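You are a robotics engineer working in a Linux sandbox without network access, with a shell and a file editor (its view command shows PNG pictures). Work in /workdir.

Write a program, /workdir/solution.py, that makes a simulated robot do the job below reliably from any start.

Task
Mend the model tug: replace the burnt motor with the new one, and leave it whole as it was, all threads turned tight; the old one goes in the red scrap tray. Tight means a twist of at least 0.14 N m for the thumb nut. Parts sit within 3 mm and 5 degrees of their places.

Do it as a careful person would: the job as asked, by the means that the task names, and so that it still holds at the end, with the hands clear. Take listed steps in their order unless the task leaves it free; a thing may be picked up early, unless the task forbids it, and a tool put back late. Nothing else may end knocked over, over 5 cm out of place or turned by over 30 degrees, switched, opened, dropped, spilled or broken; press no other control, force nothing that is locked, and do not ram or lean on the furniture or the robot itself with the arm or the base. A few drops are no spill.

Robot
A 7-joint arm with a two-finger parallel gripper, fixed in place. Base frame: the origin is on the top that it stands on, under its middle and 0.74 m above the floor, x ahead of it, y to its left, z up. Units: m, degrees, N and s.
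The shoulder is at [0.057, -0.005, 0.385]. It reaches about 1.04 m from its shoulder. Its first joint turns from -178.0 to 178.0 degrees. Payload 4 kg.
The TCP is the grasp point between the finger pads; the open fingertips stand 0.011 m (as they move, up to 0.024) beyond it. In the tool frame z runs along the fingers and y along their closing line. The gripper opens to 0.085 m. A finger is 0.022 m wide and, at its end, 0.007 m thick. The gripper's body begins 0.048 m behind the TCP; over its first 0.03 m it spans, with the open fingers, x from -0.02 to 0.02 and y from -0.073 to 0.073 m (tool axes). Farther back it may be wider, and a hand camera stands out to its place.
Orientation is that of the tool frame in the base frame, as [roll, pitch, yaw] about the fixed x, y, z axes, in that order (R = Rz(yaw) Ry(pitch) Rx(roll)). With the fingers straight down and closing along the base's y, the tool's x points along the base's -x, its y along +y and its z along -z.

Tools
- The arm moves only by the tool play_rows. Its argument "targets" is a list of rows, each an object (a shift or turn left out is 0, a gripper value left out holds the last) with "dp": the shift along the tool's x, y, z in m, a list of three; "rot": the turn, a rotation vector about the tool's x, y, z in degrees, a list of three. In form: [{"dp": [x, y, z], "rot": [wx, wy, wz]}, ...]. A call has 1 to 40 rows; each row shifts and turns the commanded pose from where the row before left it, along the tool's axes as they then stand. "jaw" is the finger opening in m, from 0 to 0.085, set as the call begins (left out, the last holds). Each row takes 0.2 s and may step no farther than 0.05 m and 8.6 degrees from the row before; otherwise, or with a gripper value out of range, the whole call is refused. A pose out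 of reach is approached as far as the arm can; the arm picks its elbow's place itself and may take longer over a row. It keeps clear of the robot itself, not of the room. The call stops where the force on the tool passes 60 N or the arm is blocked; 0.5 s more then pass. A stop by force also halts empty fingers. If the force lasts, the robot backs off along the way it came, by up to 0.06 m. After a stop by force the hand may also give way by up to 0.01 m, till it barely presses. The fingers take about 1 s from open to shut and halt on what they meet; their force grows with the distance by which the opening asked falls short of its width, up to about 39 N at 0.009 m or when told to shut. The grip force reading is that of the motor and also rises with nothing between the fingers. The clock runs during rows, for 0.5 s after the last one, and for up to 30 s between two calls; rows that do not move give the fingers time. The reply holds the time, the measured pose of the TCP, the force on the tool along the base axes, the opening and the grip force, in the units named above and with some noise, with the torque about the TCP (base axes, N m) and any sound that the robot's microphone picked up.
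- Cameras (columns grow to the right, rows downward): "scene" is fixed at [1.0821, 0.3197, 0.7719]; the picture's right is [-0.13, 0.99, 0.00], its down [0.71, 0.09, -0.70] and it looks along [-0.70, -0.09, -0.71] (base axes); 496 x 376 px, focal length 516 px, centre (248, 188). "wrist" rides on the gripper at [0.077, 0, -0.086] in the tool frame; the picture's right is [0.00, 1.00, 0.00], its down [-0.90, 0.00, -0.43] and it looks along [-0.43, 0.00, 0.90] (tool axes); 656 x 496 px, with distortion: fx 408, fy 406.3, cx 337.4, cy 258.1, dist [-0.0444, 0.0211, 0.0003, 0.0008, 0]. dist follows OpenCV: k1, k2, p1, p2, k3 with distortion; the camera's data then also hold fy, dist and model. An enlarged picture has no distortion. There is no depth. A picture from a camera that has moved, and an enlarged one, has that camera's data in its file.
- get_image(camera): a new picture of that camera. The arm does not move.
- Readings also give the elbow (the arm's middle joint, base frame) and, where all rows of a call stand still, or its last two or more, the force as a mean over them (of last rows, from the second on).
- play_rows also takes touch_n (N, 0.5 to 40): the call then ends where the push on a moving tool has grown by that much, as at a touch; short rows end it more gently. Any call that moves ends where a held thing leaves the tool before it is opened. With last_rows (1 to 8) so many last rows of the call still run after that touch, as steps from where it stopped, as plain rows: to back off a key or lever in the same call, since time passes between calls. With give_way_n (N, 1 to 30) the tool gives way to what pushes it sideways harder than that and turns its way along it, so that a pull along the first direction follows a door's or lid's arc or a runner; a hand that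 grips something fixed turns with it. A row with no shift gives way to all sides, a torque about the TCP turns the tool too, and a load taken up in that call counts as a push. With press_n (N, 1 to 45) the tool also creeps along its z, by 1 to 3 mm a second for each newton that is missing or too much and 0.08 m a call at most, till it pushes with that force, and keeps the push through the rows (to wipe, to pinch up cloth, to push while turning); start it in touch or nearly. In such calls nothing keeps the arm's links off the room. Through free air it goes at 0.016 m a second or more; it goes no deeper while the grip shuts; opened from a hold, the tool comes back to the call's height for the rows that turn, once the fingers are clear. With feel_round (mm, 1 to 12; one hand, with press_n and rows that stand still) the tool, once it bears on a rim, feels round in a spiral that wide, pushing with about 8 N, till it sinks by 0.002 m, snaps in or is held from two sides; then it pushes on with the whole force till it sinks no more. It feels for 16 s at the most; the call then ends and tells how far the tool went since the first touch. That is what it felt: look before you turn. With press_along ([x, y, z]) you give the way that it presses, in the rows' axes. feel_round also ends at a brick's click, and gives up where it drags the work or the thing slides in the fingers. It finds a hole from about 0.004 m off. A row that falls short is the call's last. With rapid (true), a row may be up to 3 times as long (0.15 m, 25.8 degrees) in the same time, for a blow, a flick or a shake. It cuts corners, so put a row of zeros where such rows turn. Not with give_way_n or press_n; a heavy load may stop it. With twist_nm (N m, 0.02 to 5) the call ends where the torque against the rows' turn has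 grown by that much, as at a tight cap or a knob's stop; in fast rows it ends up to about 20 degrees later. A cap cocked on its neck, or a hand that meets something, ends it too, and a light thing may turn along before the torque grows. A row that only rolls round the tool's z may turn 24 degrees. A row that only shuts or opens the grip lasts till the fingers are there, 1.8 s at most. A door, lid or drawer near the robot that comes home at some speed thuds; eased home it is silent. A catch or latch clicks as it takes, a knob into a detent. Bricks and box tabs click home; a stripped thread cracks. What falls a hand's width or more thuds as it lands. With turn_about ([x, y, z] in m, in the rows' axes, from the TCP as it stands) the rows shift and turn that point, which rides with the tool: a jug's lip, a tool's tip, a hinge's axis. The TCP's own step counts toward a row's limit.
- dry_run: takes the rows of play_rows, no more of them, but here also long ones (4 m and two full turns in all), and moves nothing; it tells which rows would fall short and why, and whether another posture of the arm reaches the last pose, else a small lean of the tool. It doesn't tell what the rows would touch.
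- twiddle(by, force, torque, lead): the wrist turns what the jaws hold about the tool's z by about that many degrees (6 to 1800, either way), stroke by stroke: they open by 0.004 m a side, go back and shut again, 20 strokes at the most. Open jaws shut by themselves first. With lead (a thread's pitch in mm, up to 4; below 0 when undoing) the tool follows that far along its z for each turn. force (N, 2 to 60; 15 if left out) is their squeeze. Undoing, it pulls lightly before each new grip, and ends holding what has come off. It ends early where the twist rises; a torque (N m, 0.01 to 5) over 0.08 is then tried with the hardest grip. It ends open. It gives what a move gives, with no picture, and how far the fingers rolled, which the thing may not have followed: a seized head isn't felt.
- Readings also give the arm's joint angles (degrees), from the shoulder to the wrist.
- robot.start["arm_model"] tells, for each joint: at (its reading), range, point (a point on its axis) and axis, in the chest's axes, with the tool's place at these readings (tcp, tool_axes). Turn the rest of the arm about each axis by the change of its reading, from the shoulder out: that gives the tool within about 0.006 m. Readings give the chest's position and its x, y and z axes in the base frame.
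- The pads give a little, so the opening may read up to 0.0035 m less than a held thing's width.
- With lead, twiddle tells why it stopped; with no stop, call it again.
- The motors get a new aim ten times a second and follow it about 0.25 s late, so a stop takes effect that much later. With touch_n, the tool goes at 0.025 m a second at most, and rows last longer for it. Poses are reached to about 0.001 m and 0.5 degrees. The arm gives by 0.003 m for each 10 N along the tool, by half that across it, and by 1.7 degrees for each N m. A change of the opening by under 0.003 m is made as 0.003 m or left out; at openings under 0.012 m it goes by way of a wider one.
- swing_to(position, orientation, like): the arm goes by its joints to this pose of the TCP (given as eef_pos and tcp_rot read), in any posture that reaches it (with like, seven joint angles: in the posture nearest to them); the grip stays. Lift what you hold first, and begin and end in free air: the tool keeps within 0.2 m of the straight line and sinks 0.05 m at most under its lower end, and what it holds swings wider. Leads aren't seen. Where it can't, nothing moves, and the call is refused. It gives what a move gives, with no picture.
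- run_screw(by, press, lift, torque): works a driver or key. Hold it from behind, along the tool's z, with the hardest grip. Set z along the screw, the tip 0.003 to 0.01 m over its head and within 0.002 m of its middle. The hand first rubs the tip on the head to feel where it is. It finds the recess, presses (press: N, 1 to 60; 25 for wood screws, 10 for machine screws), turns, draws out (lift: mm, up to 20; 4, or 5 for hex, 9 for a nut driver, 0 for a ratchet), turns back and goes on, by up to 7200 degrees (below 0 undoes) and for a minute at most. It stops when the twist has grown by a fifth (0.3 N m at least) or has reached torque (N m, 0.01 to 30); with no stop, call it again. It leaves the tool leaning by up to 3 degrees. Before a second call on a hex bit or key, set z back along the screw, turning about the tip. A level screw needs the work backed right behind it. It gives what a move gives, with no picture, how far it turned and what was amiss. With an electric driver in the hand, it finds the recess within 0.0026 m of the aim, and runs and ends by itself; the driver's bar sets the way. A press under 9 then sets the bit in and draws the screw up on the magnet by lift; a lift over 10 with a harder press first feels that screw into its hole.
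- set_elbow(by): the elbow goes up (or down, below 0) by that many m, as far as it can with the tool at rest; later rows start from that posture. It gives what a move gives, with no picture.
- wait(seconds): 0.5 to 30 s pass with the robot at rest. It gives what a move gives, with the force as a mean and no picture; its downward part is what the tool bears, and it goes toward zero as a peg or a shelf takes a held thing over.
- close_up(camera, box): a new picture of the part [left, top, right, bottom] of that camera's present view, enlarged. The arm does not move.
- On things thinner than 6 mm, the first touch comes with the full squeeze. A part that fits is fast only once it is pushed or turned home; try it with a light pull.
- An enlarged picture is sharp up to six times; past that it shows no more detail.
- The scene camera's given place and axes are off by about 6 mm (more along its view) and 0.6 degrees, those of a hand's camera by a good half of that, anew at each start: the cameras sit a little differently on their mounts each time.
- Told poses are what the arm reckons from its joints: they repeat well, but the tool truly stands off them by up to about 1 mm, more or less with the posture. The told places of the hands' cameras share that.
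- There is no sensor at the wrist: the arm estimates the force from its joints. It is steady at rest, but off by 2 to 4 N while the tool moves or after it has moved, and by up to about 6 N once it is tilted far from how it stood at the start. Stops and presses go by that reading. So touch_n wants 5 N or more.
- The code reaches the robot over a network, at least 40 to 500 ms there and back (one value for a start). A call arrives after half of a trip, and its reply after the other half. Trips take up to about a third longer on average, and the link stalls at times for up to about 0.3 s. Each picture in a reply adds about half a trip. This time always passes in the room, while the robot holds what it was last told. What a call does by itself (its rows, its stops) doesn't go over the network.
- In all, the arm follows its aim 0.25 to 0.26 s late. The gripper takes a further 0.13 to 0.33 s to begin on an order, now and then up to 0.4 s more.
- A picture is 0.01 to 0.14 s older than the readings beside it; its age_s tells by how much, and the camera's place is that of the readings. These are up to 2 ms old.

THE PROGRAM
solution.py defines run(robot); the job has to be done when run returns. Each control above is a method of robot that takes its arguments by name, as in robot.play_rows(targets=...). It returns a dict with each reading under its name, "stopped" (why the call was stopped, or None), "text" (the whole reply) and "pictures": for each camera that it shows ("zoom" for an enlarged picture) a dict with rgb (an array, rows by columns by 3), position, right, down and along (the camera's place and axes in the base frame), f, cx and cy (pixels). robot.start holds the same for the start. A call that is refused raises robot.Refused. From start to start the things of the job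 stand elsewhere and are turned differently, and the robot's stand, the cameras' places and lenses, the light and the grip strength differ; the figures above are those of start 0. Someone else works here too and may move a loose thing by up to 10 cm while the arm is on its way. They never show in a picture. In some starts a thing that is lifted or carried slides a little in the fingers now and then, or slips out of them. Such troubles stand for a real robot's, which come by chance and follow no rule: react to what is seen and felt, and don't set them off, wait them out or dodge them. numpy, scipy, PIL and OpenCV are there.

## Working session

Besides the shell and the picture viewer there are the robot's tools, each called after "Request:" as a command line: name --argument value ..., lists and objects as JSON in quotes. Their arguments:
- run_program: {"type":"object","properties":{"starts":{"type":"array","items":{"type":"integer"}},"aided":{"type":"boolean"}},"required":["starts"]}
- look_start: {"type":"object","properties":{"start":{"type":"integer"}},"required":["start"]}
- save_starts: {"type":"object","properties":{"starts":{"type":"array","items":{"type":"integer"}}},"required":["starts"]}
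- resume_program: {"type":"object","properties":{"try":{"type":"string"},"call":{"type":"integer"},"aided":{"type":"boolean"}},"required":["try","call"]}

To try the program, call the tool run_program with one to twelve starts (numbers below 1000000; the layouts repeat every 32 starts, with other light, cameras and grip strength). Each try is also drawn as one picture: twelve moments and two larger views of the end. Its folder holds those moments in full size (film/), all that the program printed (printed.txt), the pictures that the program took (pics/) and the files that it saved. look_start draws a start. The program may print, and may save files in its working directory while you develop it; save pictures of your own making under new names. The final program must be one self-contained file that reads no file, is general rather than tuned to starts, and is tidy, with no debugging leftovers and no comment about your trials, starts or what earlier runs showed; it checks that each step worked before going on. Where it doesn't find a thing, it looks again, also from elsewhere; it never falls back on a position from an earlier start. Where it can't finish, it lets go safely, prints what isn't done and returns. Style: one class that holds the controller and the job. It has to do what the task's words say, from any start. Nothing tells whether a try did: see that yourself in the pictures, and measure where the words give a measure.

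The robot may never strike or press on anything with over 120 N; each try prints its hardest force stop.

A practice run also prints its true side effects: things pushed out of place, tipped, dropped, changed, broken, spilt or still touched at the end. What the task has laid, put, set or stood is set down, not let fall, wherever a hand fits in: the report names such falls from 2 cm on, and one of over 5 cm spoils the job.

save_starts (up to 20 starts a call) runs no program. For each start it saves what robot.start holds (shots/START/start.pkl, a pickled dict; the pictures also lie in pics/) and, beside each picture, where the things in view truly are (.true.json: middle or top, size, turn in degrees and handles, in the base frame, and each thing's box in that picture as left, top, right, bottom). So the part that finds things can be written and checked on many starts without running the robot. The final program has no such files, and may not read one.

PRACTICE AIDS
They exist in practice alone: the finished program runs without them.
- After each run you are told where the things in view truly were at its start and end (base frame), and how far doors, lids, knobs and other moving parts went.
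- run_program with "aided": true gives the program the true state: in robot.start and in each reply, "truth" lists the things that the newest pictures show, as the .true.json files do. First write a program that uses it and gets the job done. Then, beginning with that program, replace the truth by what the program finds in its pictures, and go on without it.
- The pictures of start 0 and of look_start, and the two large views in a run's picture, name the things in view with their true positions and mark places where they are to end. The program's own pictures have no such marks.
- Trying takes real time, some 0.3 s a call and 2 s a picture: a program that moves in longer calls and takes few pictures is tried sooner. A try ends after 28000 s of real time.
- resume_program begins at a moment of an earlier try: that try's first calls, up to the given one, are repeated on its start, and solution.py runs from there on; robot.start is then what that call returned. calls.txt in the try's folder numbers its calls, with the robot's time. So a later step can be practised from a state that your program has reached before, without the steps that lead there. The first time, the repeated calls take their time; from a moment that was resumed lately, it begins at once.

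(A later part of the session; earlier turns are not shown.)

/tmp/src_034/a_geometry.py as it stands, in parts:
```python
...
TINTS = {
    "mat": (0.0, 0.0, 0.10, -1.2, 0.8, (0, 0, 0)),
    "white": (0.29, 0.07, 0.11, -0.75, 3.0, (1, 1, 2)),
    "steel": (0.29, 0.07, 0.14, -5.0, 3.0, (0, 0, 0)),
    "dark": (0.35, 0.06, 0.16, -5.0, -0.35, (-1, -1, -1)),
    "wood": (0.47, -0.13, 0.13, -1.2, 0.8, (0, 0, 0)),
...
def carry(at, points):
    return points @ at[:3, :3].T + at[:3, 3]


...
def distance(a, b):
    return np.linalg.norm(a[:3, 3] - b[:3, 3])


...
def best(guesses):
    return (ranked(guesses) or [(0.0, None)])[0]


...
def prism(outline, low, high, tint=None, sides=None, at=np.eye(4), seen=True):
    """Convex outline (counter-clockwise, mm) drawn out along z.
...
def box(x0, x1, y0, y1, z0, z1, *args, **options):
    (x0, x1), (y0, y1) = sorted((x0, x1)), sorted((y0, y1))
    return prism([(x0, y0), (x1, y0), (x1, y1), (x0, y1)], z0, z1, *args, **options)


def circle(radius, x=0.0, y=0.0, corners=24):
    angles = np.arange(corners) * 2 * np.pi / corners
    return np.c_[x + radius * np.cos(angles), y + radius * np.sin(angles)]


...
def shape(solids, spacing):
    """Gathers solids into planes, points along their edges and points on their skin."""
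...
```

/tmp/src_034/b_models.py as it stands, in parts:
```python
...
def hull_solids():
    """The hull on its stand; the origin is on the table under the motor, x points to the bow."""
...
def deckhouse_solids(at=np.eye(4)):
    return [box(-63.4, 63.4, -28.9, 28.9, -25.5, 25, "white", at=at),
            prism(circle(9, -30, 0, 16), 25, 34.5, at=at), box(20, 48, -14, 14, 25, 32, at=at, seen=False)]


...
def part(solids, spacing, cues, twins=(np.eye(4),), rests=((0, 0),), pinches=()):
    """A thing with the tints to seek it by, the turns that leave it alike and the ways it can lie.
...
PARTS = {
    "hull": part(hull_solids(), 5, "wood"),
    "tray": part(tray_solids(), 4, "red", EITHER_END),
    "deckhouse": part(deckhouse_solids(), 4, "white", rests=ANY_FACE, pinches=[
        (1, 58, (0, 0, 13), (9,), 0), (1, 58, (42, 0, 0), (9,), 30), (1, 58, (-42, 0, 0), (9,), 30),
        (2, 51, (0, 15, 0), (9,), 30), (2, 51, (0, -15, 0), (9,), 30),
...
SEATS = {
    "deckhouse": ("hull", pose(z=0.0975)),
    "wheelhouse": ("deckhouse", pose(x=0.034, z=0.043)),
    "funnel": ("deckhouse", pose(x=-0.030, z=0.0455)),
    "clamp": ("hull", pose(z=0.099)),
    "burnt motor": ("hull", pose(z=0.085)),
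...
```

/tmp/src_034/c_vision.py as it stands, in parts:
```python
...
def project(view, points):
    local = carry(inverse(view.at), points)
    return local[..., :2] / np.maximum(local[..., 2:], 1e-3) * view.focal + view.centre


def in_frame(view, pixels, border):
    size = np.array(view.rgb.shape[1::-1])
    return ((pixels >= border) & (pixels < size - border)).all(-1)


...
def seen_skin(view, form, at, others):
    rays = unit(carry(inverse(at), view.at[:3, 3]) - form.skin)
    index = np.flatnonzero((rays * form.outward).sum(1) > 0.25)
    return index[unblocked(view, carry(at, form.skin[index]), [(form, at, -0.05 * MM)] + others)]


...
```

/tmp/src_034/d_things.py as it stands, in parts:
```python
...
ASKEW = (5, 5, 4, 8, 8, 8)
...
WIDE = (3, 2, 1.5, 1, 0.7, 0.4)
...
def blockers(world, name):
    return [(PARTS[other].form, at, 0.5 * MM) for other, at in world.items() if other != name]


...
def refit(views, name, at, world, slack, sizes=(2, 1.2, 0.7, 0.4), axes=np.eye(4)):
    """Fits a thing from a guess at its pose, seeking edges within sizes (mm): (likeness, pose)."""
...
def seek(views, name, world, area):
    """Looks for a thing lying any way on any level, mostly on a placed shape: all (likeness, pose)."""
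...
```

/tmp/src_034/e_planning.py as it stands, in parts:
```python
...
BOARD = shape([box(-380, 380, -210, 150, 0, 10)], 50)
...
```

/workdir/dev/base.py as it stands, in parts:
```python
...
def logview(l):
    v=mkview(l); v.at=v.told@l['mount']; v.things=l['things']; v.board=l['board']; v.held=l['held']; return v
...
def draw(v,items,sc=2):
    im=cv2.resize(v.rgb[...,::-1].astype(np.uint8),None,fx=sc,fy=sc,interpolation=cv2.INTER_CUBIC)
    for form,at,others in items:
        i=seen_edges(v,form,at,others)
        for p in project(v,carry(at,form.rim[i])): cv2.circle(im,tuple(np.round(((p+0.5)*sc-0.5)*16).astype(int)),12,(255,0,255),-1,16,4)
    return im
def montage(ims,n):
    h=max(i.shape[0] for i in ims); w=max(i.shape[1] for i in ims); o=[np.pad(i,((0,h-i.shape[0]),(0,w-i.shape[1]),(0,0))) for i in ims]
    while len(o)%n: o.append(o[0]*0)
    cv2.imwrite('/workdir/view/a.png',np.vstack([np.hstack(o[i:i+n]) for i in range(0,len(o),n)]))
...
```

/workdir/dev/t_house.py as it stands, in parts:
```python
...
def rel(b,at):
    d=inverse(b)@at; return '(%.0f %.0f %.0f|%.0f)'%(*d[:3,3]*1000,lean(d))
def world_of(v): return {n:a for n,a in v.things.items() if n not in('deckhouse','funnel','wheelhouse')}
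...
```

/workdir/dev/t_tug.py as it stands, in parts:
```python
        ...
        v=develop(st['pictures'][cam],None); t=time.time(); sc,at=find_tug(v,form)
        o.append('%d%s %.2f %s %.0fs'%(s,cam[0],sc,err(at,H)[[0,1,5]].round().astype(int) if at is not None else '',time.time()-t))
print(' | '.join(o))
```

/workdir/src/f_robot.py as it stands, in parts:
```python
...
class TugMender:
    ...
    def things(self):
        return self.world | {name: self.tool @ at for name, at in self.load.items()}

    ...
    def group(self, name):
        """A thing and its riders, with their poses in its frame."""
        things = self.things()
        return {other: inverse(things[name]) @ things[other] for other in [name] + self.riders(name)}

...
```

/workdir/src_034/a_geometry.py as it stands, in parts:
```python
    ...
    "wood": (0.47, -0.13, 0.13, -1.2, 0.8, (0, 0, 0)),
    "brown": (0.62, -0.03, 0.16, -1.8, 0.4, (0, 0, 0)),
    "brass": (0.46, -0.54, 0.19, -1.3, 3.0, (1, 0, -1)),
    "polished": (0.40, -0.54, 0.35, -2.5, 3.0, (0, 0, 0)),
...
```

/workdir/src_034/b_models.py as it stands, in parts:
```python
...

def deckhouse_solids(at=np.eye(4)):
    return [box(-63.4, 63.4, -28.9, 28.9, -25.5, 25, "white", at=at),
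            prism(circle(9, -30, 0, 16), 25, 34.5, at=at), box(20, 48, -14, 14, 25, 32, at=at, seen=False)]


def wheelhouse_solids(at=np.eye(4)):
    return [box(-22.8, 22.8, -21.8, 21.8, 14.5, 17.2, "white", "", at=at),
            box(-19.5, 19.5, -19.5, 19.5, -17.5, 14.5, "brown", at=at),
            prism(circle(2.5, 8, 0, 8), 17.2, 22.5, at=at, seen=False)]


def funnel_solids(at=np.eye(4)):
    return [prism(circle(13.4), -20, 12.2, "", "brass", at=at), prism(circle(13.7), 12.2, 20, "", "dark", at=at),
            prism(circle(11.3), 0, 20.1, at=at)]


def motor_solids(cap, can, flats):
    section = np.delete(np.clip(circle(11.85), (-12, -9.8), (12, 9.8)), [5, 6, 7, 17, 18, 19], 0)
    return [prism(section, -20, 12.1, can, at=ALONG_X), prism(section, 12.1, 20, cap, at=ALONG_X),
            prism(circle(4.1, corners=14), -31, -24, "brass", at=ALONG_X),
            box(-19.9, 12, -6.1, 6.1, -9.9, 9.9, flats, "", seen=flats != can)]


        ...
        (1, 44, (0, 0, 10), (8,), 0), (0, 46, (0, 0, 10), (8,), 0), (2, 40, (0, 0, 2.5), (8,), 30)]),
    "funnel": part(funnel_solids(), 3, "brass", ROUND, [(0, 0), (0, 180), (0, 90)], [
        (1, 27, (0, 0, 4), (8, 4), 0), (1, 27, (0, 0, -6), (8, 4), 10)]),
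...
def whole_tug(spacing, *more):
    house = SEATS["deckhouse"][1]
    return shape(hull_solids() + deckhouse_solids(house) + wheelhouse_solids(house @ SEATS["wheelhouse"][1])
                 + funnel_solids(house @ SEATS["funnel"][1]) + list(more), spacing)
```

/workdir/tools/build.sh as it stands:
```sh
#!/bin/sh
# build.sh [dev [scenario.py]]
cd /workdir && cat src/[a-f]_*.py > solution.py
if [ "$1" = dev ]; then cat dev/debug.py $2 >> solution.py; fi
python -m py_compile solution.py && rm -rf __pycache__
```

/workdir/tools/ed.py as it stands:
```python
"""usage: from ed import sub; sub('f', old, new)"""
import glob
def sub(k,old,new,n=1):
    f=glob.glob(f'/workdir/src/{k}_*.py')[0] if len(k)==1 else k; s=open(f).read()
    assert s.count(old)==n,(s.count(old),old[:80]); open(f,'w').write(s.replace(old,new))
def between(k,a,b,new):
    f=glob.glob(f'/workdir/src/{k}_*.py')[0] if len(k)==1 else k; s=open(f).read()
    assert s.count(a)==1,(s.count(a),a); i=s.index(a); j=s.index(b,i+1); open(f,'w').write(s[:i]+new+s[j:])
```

```bash
cd /workdir && cat dev/t_track.py; echo -----; cat dev/mock.py; echo -----; cat dev/t_drops.py; cat tools/show.py
```

```text
exec(open('/workdir/dev/base.py').read())
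MO=pickle.load(open('/workdir/dev/mounts.pkl','rb'))
TAG={'tug deckhouse':'deckhouse','thumb nut':'fore nut','blue motor clamp':'clamp','new motor':'new motor','burnt motor':'burnt motor'}
out={}
for run in sys.argv[1:]:
    L=geo.log(run); W={}; H=at_height(truths(L[0]['truth'])['deckhouse'],0); G=None
    for i,l in enumerate(L):
        W.update(truths(l['truth'])); W.setdefault('hull',H)
        if 'dist' not in l['pic']: continue
        v=mkview(l); v.at=v.told@MO[run]
        k,_,n=l['tag'].partition(' '); n=TAG.get(n)
        w=dict(W)
        if n=='fore nut' and 'aft nut' in v.truth and distance(w['aft nut'],v.tool)<distance(w['fore nut'],v.tool): n='aft nut'
        if 'nut' in str(n) and 'aft nut' not in v.truth: w.pop('aft nut',None)
        if distance(at_height(v.tool,0),H)<0.06 and i>4:
            t=time.time(); sc,at=track(v,'hull',w['hull'],w); out.setdefault('hull '+k+' '+str(n)[-5:],[]).append(np.r_[sc,err(at,w['hull']),time.time()-t])
        if n and n in v.truth:
            if k in('pre','look','grip'):
                t=time.time(); sc,at=track(v,n,w[n],w); out.setdefault(k+' '+n[-5:],[]).append(np.r_[sc,err(at,w[n]),time.time()-t])
                if k=='grip': G=inverse(v.tool)@at
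            if k in('grip','over','low','set') and G is not None:
                t=time.time(); sc,at=track_held(v,n,v.tool@G,w); s2,a2=refit([v],n,v.tool@G,w,BETWEEN_PADS,WIDE,v.tool)
                d=inverse(v.tool)@at; d2=inverse(v.tool)@a2
                f=lambda d:np.r_[(d[:3,3]-G[:3,3])*1000,Rotation.from_matrix(d[:3,:3]@G[:3,:3].T).as_rotvec(degrees=True)]
                if i>24 or 'nut' not in n:
                    out.setdefault('held '+n[-5:],[]).append(np.r_[sc,f(d),time.time()-t]); out.setdefault('loose '+n[-5:],[]).append(np.r_[s2,f(d2),0])
for k in sorted(out):
    a=np.array(out[k]); print('%-18s n%3d'%(k,len(a)),'score min %.2f med %.2f'%(a[:,0].min(),np.median(a[:,0])),'mean',a[:,1:7].mean(0).round(1),'max',abs(a[:,1:7]).max(0).round(1),'%.2fs'%a[:,7].mean())
-----
exec(open('/workdir/dev/base.py').read())
def layout(s):
    T=json.load(open(glob.glob(f'/workdir/shots/{s}/pics/*scene.true.json')[0])); T=T if isinstance(T,list) else T.get('things',T)
    return truths({t['name']:t for t in T if 'centre' in t})
def mender(s):
    st=geo.start(s); R=SimpleNamespace(start=st,Refused=KeyError); m=TugMender(R); tr=layout(s)
    H=at_height(tr['deckhouse'],0); m.board=H; m.world={'hull':H}
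    for n,(p,seat) in SEATS.items():
        if n!='new motor': m.world[n]=m.world[p]@seat
    m.world['tray']=H@pose(.235,.05); m.world['new motor']=tr.get('new motor',H@pose(-.2,-.09,.02,yaw=50))
    m.fixtures+=[(BOARD,H),(TABLE,H)]; m.keep_out=[(LEAFLET,H)]
    m.bare=(abs(CELLS[...,0])<.37)&(CELLS[...,1]>-.205)&(CELLS[...,1]<.145)&~((abs(CELLS[...,0])<.13)&(abs(CELLS[...,1])<.06))
    m.reaches=lambda t:True; m.unwind=lambda:None; m.aim=m.tool=H@pose(z=.2,roll=180); m.joint=last_joint(m.tool)
    return m
def rel(m,at):
    d=inverse(m.board)@at; return '(%.0f %.0f %.0f|%.0f)'%(*d[:3,3]*1000,lean(d))
def bring(m,name,where,out):
    for k in range(6):
        if m.is_at(name,where): return True
        t=time.time(); mv=m.plan(name,where)
        if not mv:
            try: tool,sh=m.plan_drag(name)
            except RuntimeError: out.append('STUCK %.0fs'%(time.time()-t)); return False
            m.relocate(name,shifted(m.world[name],sh)); out.append('drag>%s t%.0f %.0fs'%(rel(m,m.world[name]),180-lean(tool),time.time()-t)); continue
        g,parent,place=mv; a=m.world[name]@g.at; P=m.placed(parent,place); b=P@g.at
        out.append('%s>%s w%.0f c%.0f t%.0f/%.0f j%.0f/%.0f%s'%(name[:5],rel(m,P) if not parent else parent,g.width*1000,g.cost,180-lean(a),180-lean(b),last_joint(a),last_joint(b),' %.0fs'%(time.time()-t) if time.time()-t>1.5 else ''))
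        m.relocate(name,P)
    out.append('LOOP'); return False
JOB=[('deckhouse','aside'),('fore nut','aside'),('aft nut','aside'),('clamp','aside'),('burnt motor','tray'),('new motor','seat'),('clamp','seat'),('fore nut','seat'),('aft nut','seat'),('deckhouse','seat')]
if __name__=='__main__' and len(sys.argv)>1: exec(sys.argv[1])
-----
"""t_drops.py name seed count : plan the recovery from random lying poses"""
import sys; A=sys.argv[1:]; sys.argv=sys.argv[:1]
exec(open('/workdir/dev/mock.py').read())
name,seed,count=A[0],int(A[1]),int(A[2]); rng=np.random.default_rng(seed); ok=0; T=[]
for k in range(count):
    s=int(rng.integers(32)); m=mender(s); out=[]
    upto={'fore nut':7,'clamp':6,'new motor':5,'burnt motor':4,'deckhouse':0,'funnel':1,'wheelhouse':1}[name]
    for n,w in JOB[:upto]: bring(m,n,w,out)
    out=[]; th=PARTS[name]
    if name=='deckhouse': m.world['funnel']=m.board@pose(.3,-.1,.03); m.world['wheelhouse']=m.board@pose(.3,-.17,.0275)
    while True:
        rest=th.rests[rng.integers(min(len(th.rests),2 if name=='clamp' else 9))]; x,y=rng.uniform(-.17,.17),rng.normal(0,.075)
        level=MAT_TOP if abs(y)>0.04 or name in('clamp','deckhouse') else DECK_TOP
        at=resting(th.form,m.board@pose(x,y,yaw=rng.uniform(0,360))@rest,level)
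        if -.19<y<.14 and m.has_room([(th.form,raised(at,0.6*MM))],m.obstacles(name),0.0002) and borne(m.obstacles(name),name,at[:3,3],level,0.002): break
    m.relocate(name,at); t=time.time()
    r=bring(m,name,'tray' if name=='burnt motor' else 'seat',out); ok+=r; T.append(time.time()-t)
    if not r or len(out)>int(A[3]) or T[-1]>25: print(s,rel(m,at),'yaw %.0f'%bearing((inverse(m.board)@at)[:3,1]),' | '.join(out),flush=True)
print(name,ok,'of',count,'time',np.percentile(T,[50,90,100]))
import sys; sys.path.insert(0,'/workdir/dev')
from geo import *
# show.py ncols scale run:idx run:idx ...
n=int(sys.argv[1]); sc=float(sys.argv[2]); o=[]; C={}
for a in sys.argv[3:]:
    run,idx=a.split(':')
    if run not in C: C[run]=log(run)
    for i in idx.split(','):
        l=C[run][int(i)]; im=np.ascontiguousarray(l['pic']['rgb'][...,::-1]); c=np.zeros((496,656,3),np.uint8); c[:im.shape[0],:im.shape[1]]=im[:496,:656]
        c=cv2.resize(c,None,fx=sc,fy=sc,interpolation=cv2.INTER_CUBIC if sc>1 else cv2.INTER_AREA)
        cv2.putText(c,f"{run[4:]}:{i} {l['tag']}",(3,14),0,0.5,(255,0,255),1); o.append(c)
while len(o)%n: o.append(np.zeros_like(o[0]))
cv2.imwrite('/workdir/view/a.png',np.vstack([np.hstack(o[i:i+n]) for i in range(0,len(o),n)]))
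```

```bash
cd /workdir && tools/build.sh && cat > /tmp/c1.py <<'E'
import sys; A=sys.argv[1:]; sys.argv=sys.argv[:1]
exec(open('/workdir/dev/t_house.py').read())
name=A[0]; half=int(A[1]); ims=[]
for r,i,l in D:
    v=logview(l)
    if name not in v.truth or not in_frame(v,project(v,v.truth[name][:3,3]),25): continue
    if name!='deckhouse' and v.truth[name][2,3]>0.11: continue
    u,w=np.round(project(v,v.truth[name][:3,3])).astype(int); sc=2
    im=draw(v,[],sc); im=np.pad(im,((half*sc,)*2,(half*sc,)*2,(0,0)))[w*sc:(w+2*half)*sc,u*sc:(u+2*half)*sc].copy()
    cv2.putText(im,f'{r[1:3]}{r[9:]}:{i}',(3,14),0,0.5,(255,0,255),1); ims.append(im)
montage(ims[:24],6)
E
python /tmp/c1.py funnel 55
```

```text
(no output)
```

View /workdir/view/a.png

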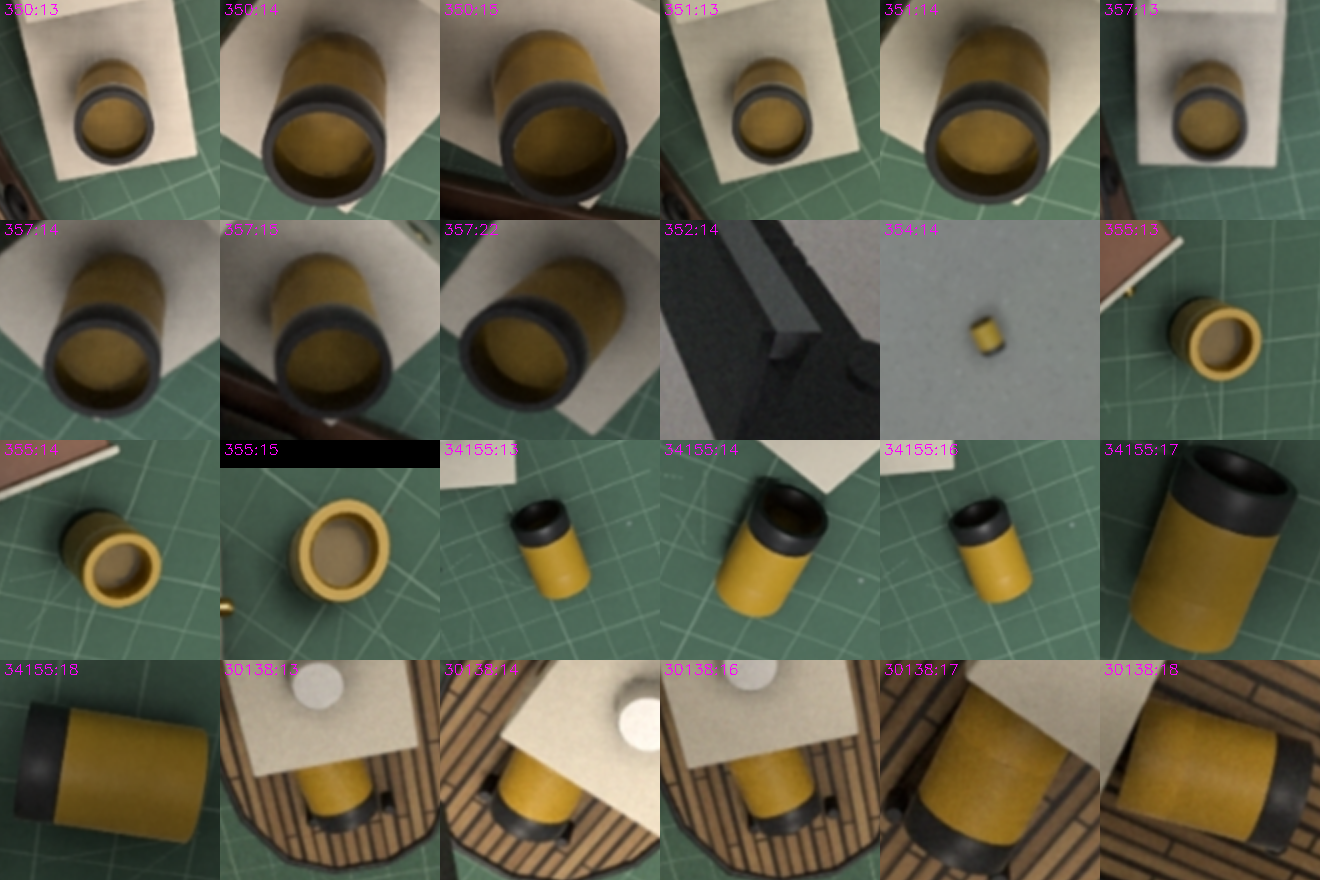

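```bash
cd /workdir && cat > /tmp/c2.py <<'E'
import sys; A=sys.argv[1:]; sys.argv=sys.argv[:1]
exec(open('/workdir/dev/t_house.py').read())
for name,tint in (('funnel','brass'),('wheelhouse','brown'),('wheelhouse','white'),('hull','wood')):
    rows=[]
    for r,i,l in D:
        v=logview(l)
        if name=='hull': at=v.things['hull']; oth=blockers(v.things,'hull')
        else:
            if name not in v.truth or not in_frame(v,project(v,v.truth[name][:3,3]),25): continue
            F=[f for f in seek([v],name,world_of(v),(BOARD,v.board)) if distance(f[1],v.truth[name])<0.008]
            F.append(refit([v],name,v.truth[name],{},ASKEW,WIDE))
            sc,at=best(F); oth=[]
            if sc<0.5: continue
        form=PARTS[name].form; sk=seen_skin(v,form,at,oth); sk=sk[form.tints[sk]==list(TINTS).index(tint)]
        if len(sk)<4: continue
        u,w=np.round(project(v,carry(at,form.skin[sk]))).astype(int).T
        c=np.log(v.rgb[w,u]+6)-v.mat; x=np.c_[c[:,0]-c[:,1],c[:,2]-c[:,1],c[:,1]]
        rows.append(np.r_[np.median(x,0),x.std(0)])
    rows=np.array(rows); print(name,tint,len(rows),TINTS[tint]); print(np.percentile(rows,[0,15,50,85,100],axis=0))
E
python /tmp/c2.py; python /tmp/c1.py wheelhouse 70
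```

```text
funnel brass 20 (0.46, -0.54, 0.19, -1.3, 3.0, (1, 0, -1))
[[ 0.38 -0.89 -0.59  0.01  0.1   0.11]
 [ 0.48 -0.83 -0.55  0.02  0.11  0.12]
 [ 0.5  -0.48 -0.24  0.03  0.14  0.17]
 [ 0.53 -0.38  0.14  0.04  0.2   0.2 ]
 [ 0.54 -0.28  0.33  0.08  0.32  0.21]]
wheelhouse brown 7 (0.62, -0.03, 0.16, -1.8, 0.4, (0, 0, 0))
[[ 0.35 -0.23 -1.04  0.02  0.02  0.05]
 [ 0.39 -0.17 -0.53  0.02  0.02  0.06]
 [ 0.59 -0.01 -0.2   0.02  0.02  0.08]
 [ 0.71  0.03 -0.01  0.08  0.06  0.42]
 [ 0.72  0.06  0.06  0.11  0.1   0.56]]
wheelhouse white 18 (0.29, 0.07, 0.11, -0.75, 3.0, (1, 1, 2))
[[ 0.31 -0.01 -0.26  0.    0.01  0.06]
 [ 0.32  0.05  0.26  0.01  0.01  0.06]
 [ 0.32  0.07  0.39  0.01  0.01  0.07]
 [ 0.33  0.08  0.57  0.01  0.02  0.1 ]
 [ 0.42  0.08  0.69  0.03  0.03  0.19]]
hull wood 45 (0.47, -0.13, 0.13, -1.2, 0.8, (0, 0, 0))
[[ 0.46 -0.18 -0.42  0.01  0.03  0.13]
 [ 0.47 -0.14 -0.31  0.02  0.03  0.15]
 [ 0.48 -0.12 -0.11  0.02  0.04  0.26]
 [ 0.49 -0.1  -0.04  0.03  0.1   0.35]
 [ 0.51 -0.08  0.03  0.08  0.25  0.5 ]]
```

View /workdir/view/a.png

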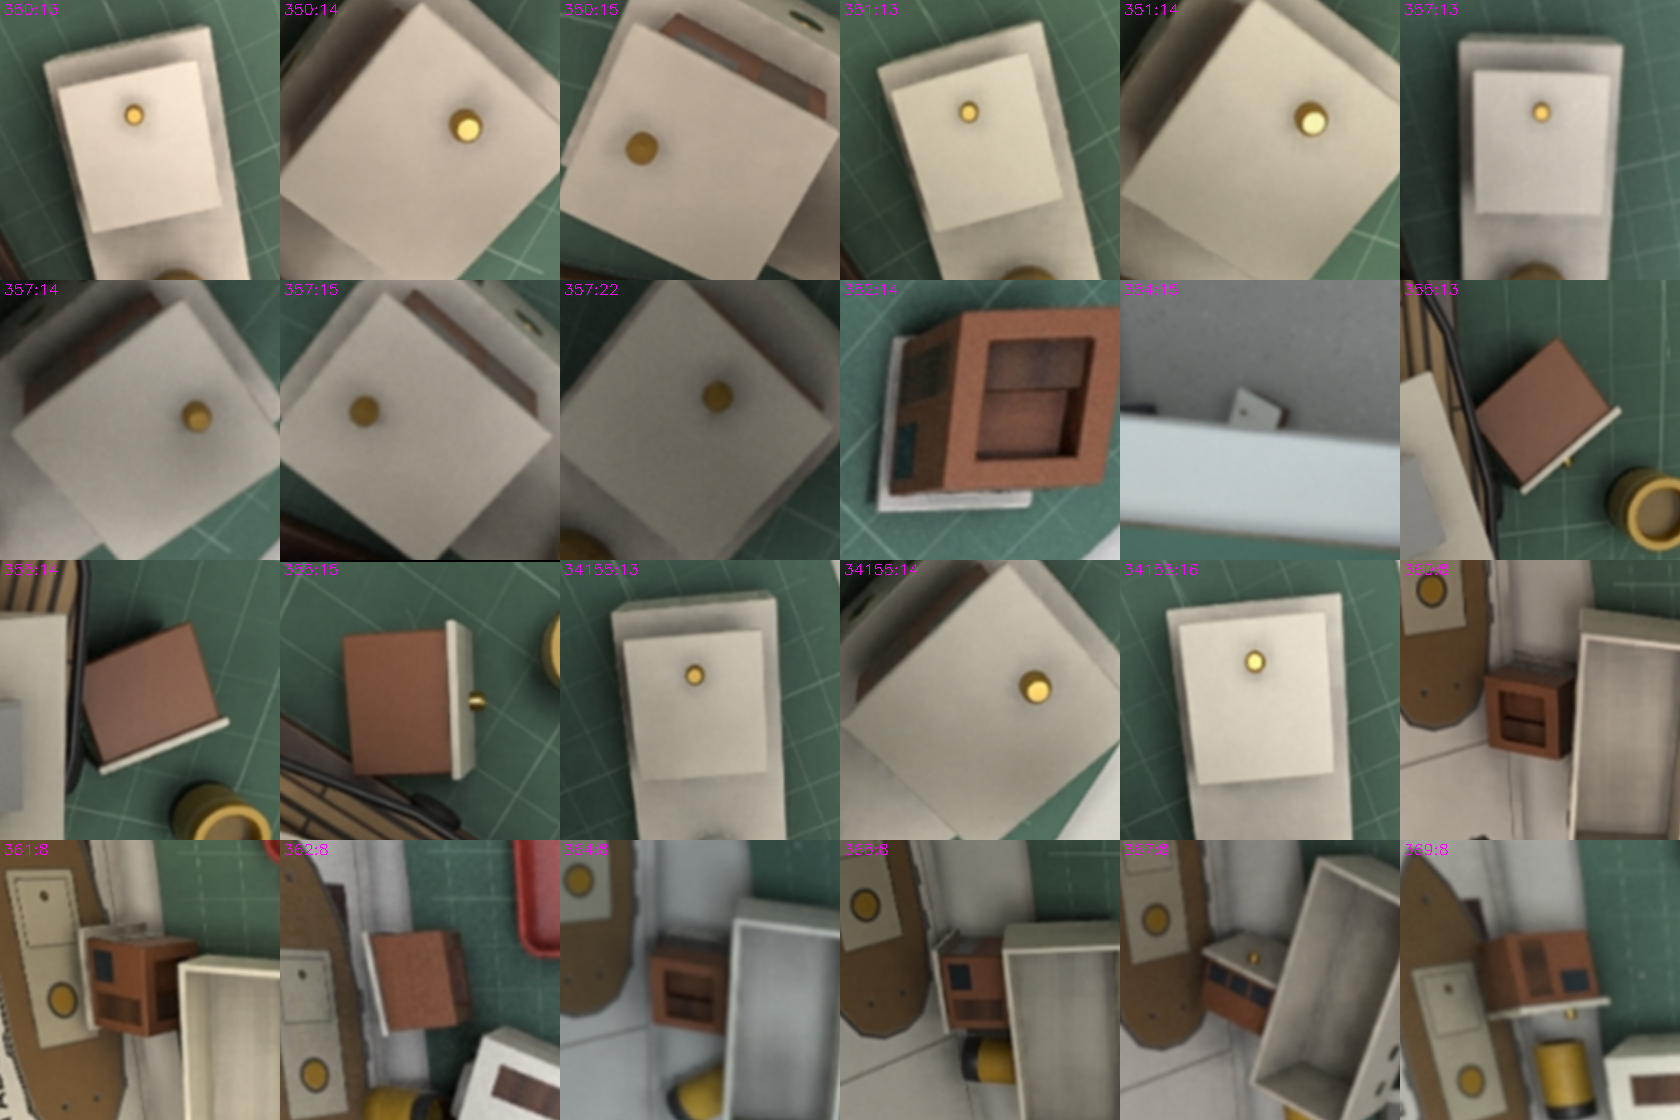

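```bash
cd /workdir && for f in runs/02[3-9]*/detail.txt runs/03*/detail.txt; do python - "$f" <<'E'
import sys,re
f=sys.argv[1]; L=open(f).read().split('\n'); out=[]
for i,l in enumerate(L):
    m=re.match(r'\s*[\d.]+ locate (.*?) -> ',l)
    if m:
        s=[x for x in L[max(0,i-14):i] if ' seek ' in x and m.group(1) in x][-2:]
        sc=[float(y) for x in s for y in re.findall(r'-> \[\[([\d.]+)',x)]
        out.append('%s %.2f'%(m.group(1).replace(' motor','')[:5],max(sc) if sc else -1))
print(f[5:-11],' '.join(out))
E
done
```

```text
023_start102 tray 0.71 new 0.72
023_start105 tray 0.71 new 0.75
023_start106 tray 0.71 new 0.75 new 0.73
023_start109 tray 0.72 new 0.76
023_start113 tray 0.71 new 0.75 new 0.69
023_start117 tray 0.69 new 0.72
023_start96 tray 0.70 new 0.78
023_start99 tray 0.72 new 0.49 new 0.57
024_start0 
025_start0 
026_start36 tray 0.68 new 0.79 clamp 0.88
026_start37 tray 0.74 new 0.64
026_start41 tray 0.73 new 0.77 clamp 0.83
026_start43 tray 0.70 new 0.76
026_start58 tray 0.71 new 0.71
026_start6 tray 0.71 new 0.78
026_start68 tray 0.68 new 0.75
026_start99 tray 0.70 new 0.76
027_start0 tray 0.74 new 0.75 clamp 0.81 new 0.79 clamp 0.86 aft n 0.74
027_start1 tray 0.69 new 0.75 fore  0.59
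027_start2 tray 0.75 new 0.79 fore  0.58 new 0.82 clamp 0.85 fore  0.58 fore  0.57 fore  0.58
027_start3 tray 0.74 new 0.76 fore  0.75 fore  0.63
027_start4 tray 0.74 new 0.75 aft n 0.64 aft n 0.56
027_start5 tray 0.74 new 0.69 aft n 0.77 clamp 0.56
027_start7 tray 0.71 new 0.73 deckh 0.62
027_start8 tray 0.70 new 0.76 fore  0.75
028_start0 tray 0.71 new 0.67 fore  0.81
028_start1 tray 0.70 new 0.77 fore  0.80 fore  0.66 fore  0.79 clamp 0.78 clamp 0.77 clamp 0.78 clamp 0.65
028_start2 tray 0.74 new 0.80 fore  0.72 clamp 0.60 fore  0.56 clamp 0.58
028_start3 tray 0.72 new 0.77 fore  0.75 fore  0.81 fore  0.80 clamp 0.66
028_start4 tray 0.75 new 0.73 fore  0.55 fore  0.82 fore  0.79 clamp 0.83 clamp 0.82
028_start5 tray 0.74 new 0.67 fore  0.81 fore  0.59 fore  0.65 fore  0.69 clamp 0.73 clamp 0.76
029_start2 
030_start131 tray 0.71 new 0.79 aft n 0.66 burnt 0.69 new 0.85
030_start138 tray 0.72 new 0.74 deckh 0.73 funne 0.54 new 0.78
030_start146 tray 0.75 new 0.78
030_start147 tray 0.73 new 0.71
030_start155 tray 0.72 new 0.75 fore  0.60 fore  0.62 fore  0.65 fore  0.65 fore  0.55 fore  0.59 fore  0.63 fore  0.59 fore  0.65 fore  0.61 fore  0.61 fore  0.63
030_start157 tray 0.71 new 0.70
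034_start131 tray 0.71 new 0.79
034_start155 tray 0.72 new 0.76 deckh 0.77 funne 0.53
034_start167 tray 0.72 new 0.73
034_start177 tray 0.70 new 0.78
034_start200 tray 0.72 new 0.76
034_start206 tray 0.72 new 0.75
034_start211 tray 0.76 new 0.76
034_start222 tray 0.71 new 0.77
035_start0 tray 0.70 new 0.73 deckh 0.68 wheel 0.54
035_start1 tray 0.70 new 0.76 deckh 0.67 wheel 0.42
035_start2 tray 0.75 new 0.81 deckh 0.84
035_start4 tray 0.75 new 0.71 deckh 0.76 wheel 0.58
035_start5 tray 0.73 new 0.67 deckh 0.54 wheel 0.56
035_start7 tray 0.68 new 0.74 deckh 0.73 wheel 0.48
036_start0 
036_start1 
036_start11 
036_start2 
036_start4 
036_start5 
036_start7 
036_start9 
```

```bash
cd /workdir && for n in funnel wheelhouse; do (python dev/t_house.py $n > /tmp/old_$n.txt &) ; done; sleep 1; wait; sleep 100; cat /tmp/old_funnel.txt; echo; cat /tmp/old_wheelhouse.txt
```

```text
350:13 0.00/0.48 | 350:14 0.00/0.54 | 350:15 0.00/0.43 | 351:13 0.00/0.50 | 351:14 0.00/0.53 | 357:13 0.00/0.43 | 357:14 0.00/0.54 | 357:15 0.00/0.45 | 357:22 0.00/0.48 | 352:14 0.00/0.44 | 354:14 0.00/0.18 | 355:13 0.54/0.35 l180 | 355:14 0.49/0.32 l180 | 355:15 0.24/0.37 l90 | 34155:13 0.56/0.21 l90 | 34155:14 0.50/0.19 l90 | 34155:16 0.59/0.35 l90 | 34155:17 0.51/0.14 l90 | 34155:18 0.56/0.03 l90 | 30138:13 0.43/0.29 l90 | 30138:14 0.00/0.14 | 30138:16 0.49/0.46 l90 | 30138:17 0.46/0.27 l90 | 30138:18 0.56/0.13 l90 | 360:7 0.66/0.34 l90 | 360:8 0.00/0.28 | 361:7 0.30/0.30 l90 | 361:8 0.54/0.27 l90 | 362:8 0.47/0.30 l90 | 364:7 0.00/0.30 | 364:8 0.00/0.34 | 365:7 0.35/0.34 l90 | 365:8 0.00/0.36 | 367:7 0.68/0.33 l90 | 367:8 0.00/0.35 | 369:8 0.35/0.34 l90 | 3611:7 0.63/0.29 l90 | 3611:8 0.00/0.35
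```

```bash
cd /workdir && cat /tmp/old_wheelhouse.txt; PYTHONPATH=tools python - <<'E'
from ed import *
sub('a','''    "brown": (0.62, -0.03, 0.16, -1.8, 0.4, (0, 0, 0)),
''','''    "brown": (0.68, 0.0, 0.13, -1.8, 0.4, (0, 0, 0)),
    "yellow": (0.50, -0.66, 0.23, -1.3, 1.2, (1, 0, -1)),
''')
between('b','def deckhouse_solids','def motor_solids','''def deckhouse_solids(at=np.eye(4)):
    """The walls, the doors and the pegs for the funnel and the wheelhouse."""
    return [box(-63.4, 63.4, -28.9, 28.9, -25.5, 25, "white", at=at),
            box(40.3, 55.3, -29.1, 29.1, -25, 12, "", "brown", at=at),
            prism(circle(8.1, -30, 0, 16), 25, 34.5, at=at), box(21.3, 45.7, -11, 11, 25, 33.5, at=at)]


def wheelhouse_solids(at=np.eye(4)):
    """The roof, the walls, the lamp and the socket."""
    return [box(-22.8, 22.8, -21.8, 21.8, 14.5, 17.2, "white", at=at),
            box(-19.5, 19.5, -19.5, 19.5, -17.5, 14.5, "brown", at=at),
            prism(circle(2.5, 8, 0, 10), 17.2, 22.5, "polished", at=at), box(-13, 13, -12, 12, -17.6, 0, at=at)]


def funnel_solids(at=np.eye(4)):
    """The wall, its black band and the bores at both ends."""
    return [prism(circle(13.4), -20, 12.2, "", "yellow", at=at), prism(circle(13.7), 12.2, 20, "", "dark", at=at),
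            prism(circle(11.3), 0, 20.1, at=at), prism(circle(9.2), -20.1, 0, at=at)]


''')
sub('b','part(funnel_solids(), 3, "brass",','part(funnel_solids(), 3, "yellow",')
sub('b','''    return shape(hull_solids() + deckhouse_solids(house) + wheelhouse_solids(house @ SEATS["wheelhouse"][1])
                 + funnel_solids(house @ SEATS["funnel"][1]) + list(more), spacing)''','''    wheelhouse, funnel = (house @ SEATS[name][1] for name in ("wheelhouse", "funnel"))
    return shape(hull_solids() + deckhouse_solids(house)[:1] + wheelhouse_solids(wheelhouse)[:2]
                 + funnel_solids(funnel)[:3] + list(more), spacing)''')
E
for n in funnel wheelhouse; do python dev/t_house.py $n > /tmp/new_$n.txt & done; wait; cat /tmp/new_funnel.txt; echo; cat /tmp/new_wheelhouse.txt
```

```text
350:13 0.00/0.43 | 350:14 0.00/0.53 | 350:15 0.00/0.42 | 351:13 0.00/0.46 | 351:14 0.00/0.52 | 357:13 0.00/0.42 | 357:14 0.00/0.53 | 357:15 0.00/0.44 | 357:22 0.00/0.46 | 352:14 0.00/0.22 | 354:14 0.00/0.12 | 355:13 0.49/0.34 l180 | 355:14 0.45/0.24 l180 | 355:15 0.19/0.36 l90 | 34155:13 0.62/0.14 l90 | 34155:14 0.57/0.17 l90 | 34155:16 0.64/0.29 l90 | 34155:17 0.59/0.03 l90 | 34155:18 0.59/0.03 l90 | 30138:13 0.45/0.33 l90 | 30138:14 0.00/0.17 | 30138:16 0.51/0.30 l90 | 30138:17 0.47/0.17 l90 | 30138:18 0.61/0.35 l90 | 360:7 0.72/0.35 l90 | 360:8 0.00/0.20 | 361:7 0.36/0.30 l90 | 361:8 0.56/0.29 l90 | 362:8 0.51/0.19 l90 | 364:7 0.00/0.31 | 364:8 0.00/0.13 | 365:7 0.00/0.33 | 365:8 0.00/0.20 | 367:7 0.74/0.31 l90 | 367:8 0.17/0.19 l90 | 369:8 0.71/0.18 l90 | 3611:7 0.69/0.28 l90 | 3611:8 0.63/0.18 l90

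350:13 0.00/0.36 | 350:14 0.00/0.58 | 350:15 0.00/0.61 | 351:13 0.00/0.37 | 351:14 0.00/0.50 | 357:13 0.00/0.38 | 357:14 0.00/0.47 | 357:15 0.00/0.61 | 357:22 0.00/0.16 | 352:14 0.00/0.30 | 354:15 0.00/0.36 | 355:13 0.76/0.49 l84 | 355:14 0.68/0.47 l90 | 355:15 0.78/0.35 l83 | 34155:13 0.00/0.35 | 34155:14 0.00/0.51 | 34155:16 0.00/0.36 | 30138:13 0.00/0.38 | 30138:14 0.00/0.36 | 30138:16 0.00/0.37 | 360:8 0.00/0.42 | 361:8 0.49/0.39 l90 | 362:8 0.63/0.54 l90 | 364:8 0.00/0.42 | 365:8 0.00/0.39 | 367:8 0.31/0.33 l90 | 369:8 0.56/0.57 l90 | 3611:7 0.00/0.38 | 3611:8 0.46/0.50 l90
```

```bash
cd /workdir && cat > /tmp/c3.py <<'E'
import sys; A=sys.argv[1:]; sys.argv=sys.argv[:1]
exec(open('/workdir/dev/t_house.py').read())
name=A[0]; half=int(A[1]); ims=[]
for key in A[2:]:
    ghost=key.endswith('g'); key=key.rstrip('g')
    r,i,l=next(d for d in D if '%s%s:%d'%(d[0][1:3],d[0][9:],d[1])==key)
    v=logview(l)
    F=seek([v],name,world_of(v),(BOARD,v.board))
    sc,at=best(f for f in F if (distance(f[1],v.truth[name])<0.012)!=ghost)
    if at is None: at=v.truth[name]
    u,w=np.round(project(v,at[:3,3])).astype(int); s=3
    im=draw(v,[(PARTS[name].form,at,[])],s); im=np.pad(im,((half*s,)*2,(half*s,)*2,(0,0)))[w*s:(w+2*half)*s,u*s:(u+2*half)*s].copy()
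    cv2.putText(im,'%s %.2f %s'%(key,sc,rel(v.truth[name],at)),(3,14),0,0.5,(255,0,255),1); ims.append(im)
montage(ims,4)
E
python /tmp/c3.py funnel 65 34155:17 34155:18 355:13 355:14 355:15 30138:17 30138:18 34155:14
```

```text
(no output)
```

View /workdir/view/a.png

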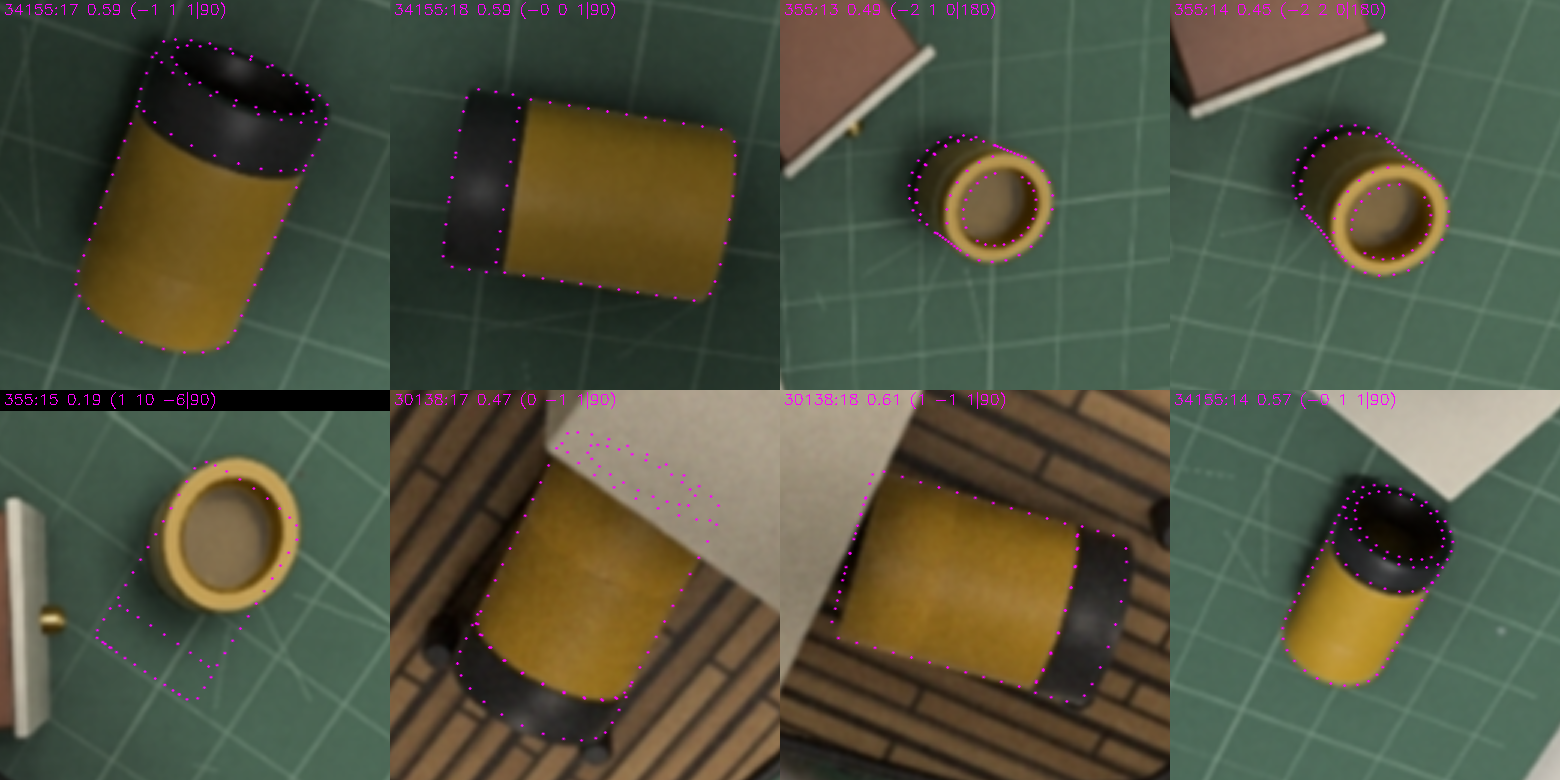

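```bash
cd /workdir && PYTHONPATH=tools python - <<'E'
from ed import *
sub('b','''    return [prism(circle(13.4), -20, 12.2, "", "yellow", at=at), prism''','''    return [prism(circle(13.4), -20, 12.2, "yellow", at=at), prism''')
sub('b','prism(circle(9.2), -20.1, 0, at=at)','prism(circle(10), -20.1, 0, at=at)')
sub('b','part(funnel_solids(), 3, "yellow",','part(funnel_solids(), 2.5, "yellow",')
E
python dev/t_house.py funnel > /tmp/new_funnel.txt & python /tmp/c3.py wheelhouse 65 355:13g 362:8g 369:8g 3611:8g 350:15g 357:15g 355:13 355:15 352:14 360:8 364:8 362:8; wait; cat /tmp/new_funnel.txt
```

```text
350:13 0.00/0.43 | 350:14 0.00/0.50 | 350:15 0.00/0.40 | 351:13 0.00/0.45 | 351:14 0.00/0.50 | 357:13 0.00/0.36 | 357:14 0.00/0.51 | 357:15 0.00/0.42 | 357:22 0.00/0.44 | 352:14 0.00/0.23 | 354:14 0.00/0.10 | 355:13 0.53/0.32 l180 | 355:14 0.50/0.22 l180 | 355:15 0.62/0.32 l180 | 34155:13 0.64/0.14 l90 | 34155:14 0.57/0.21 l90 | 34155:16 0.65/0.29 l90 | 34155:17 0.58/0.08 l90 | 34155:18 0.59/0.06 l90 | 30138:13 0.53/0.35 l90 | 30138:14 0.00/0.13 | 30138:16 0.58/0.32 l90 | 30138:17 0.46/0.17 l90 | 30138:18 0.60/0.34 l90 | 360:7 0.72/0.33 l90 | 360:8 0.00/0.29 | 361:7 0.38/0.32 l90 | 361:8 0.55/0.29 l90 | 362:8 0.50/0.18 l90 | 364:7 0.00/0.32 | 364:8 0.00/0.36 | 365:7 0.00/0.31 | 365:8 0.00/0.30 | 367:7 0.75/0.30 l90 | 367:8 0.29/0.19 l90 | 369:8 0.69/0.16 l90 | 3611:7 0.68/0.27 l90 | 3611:8 0.58/0.31 l90
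```

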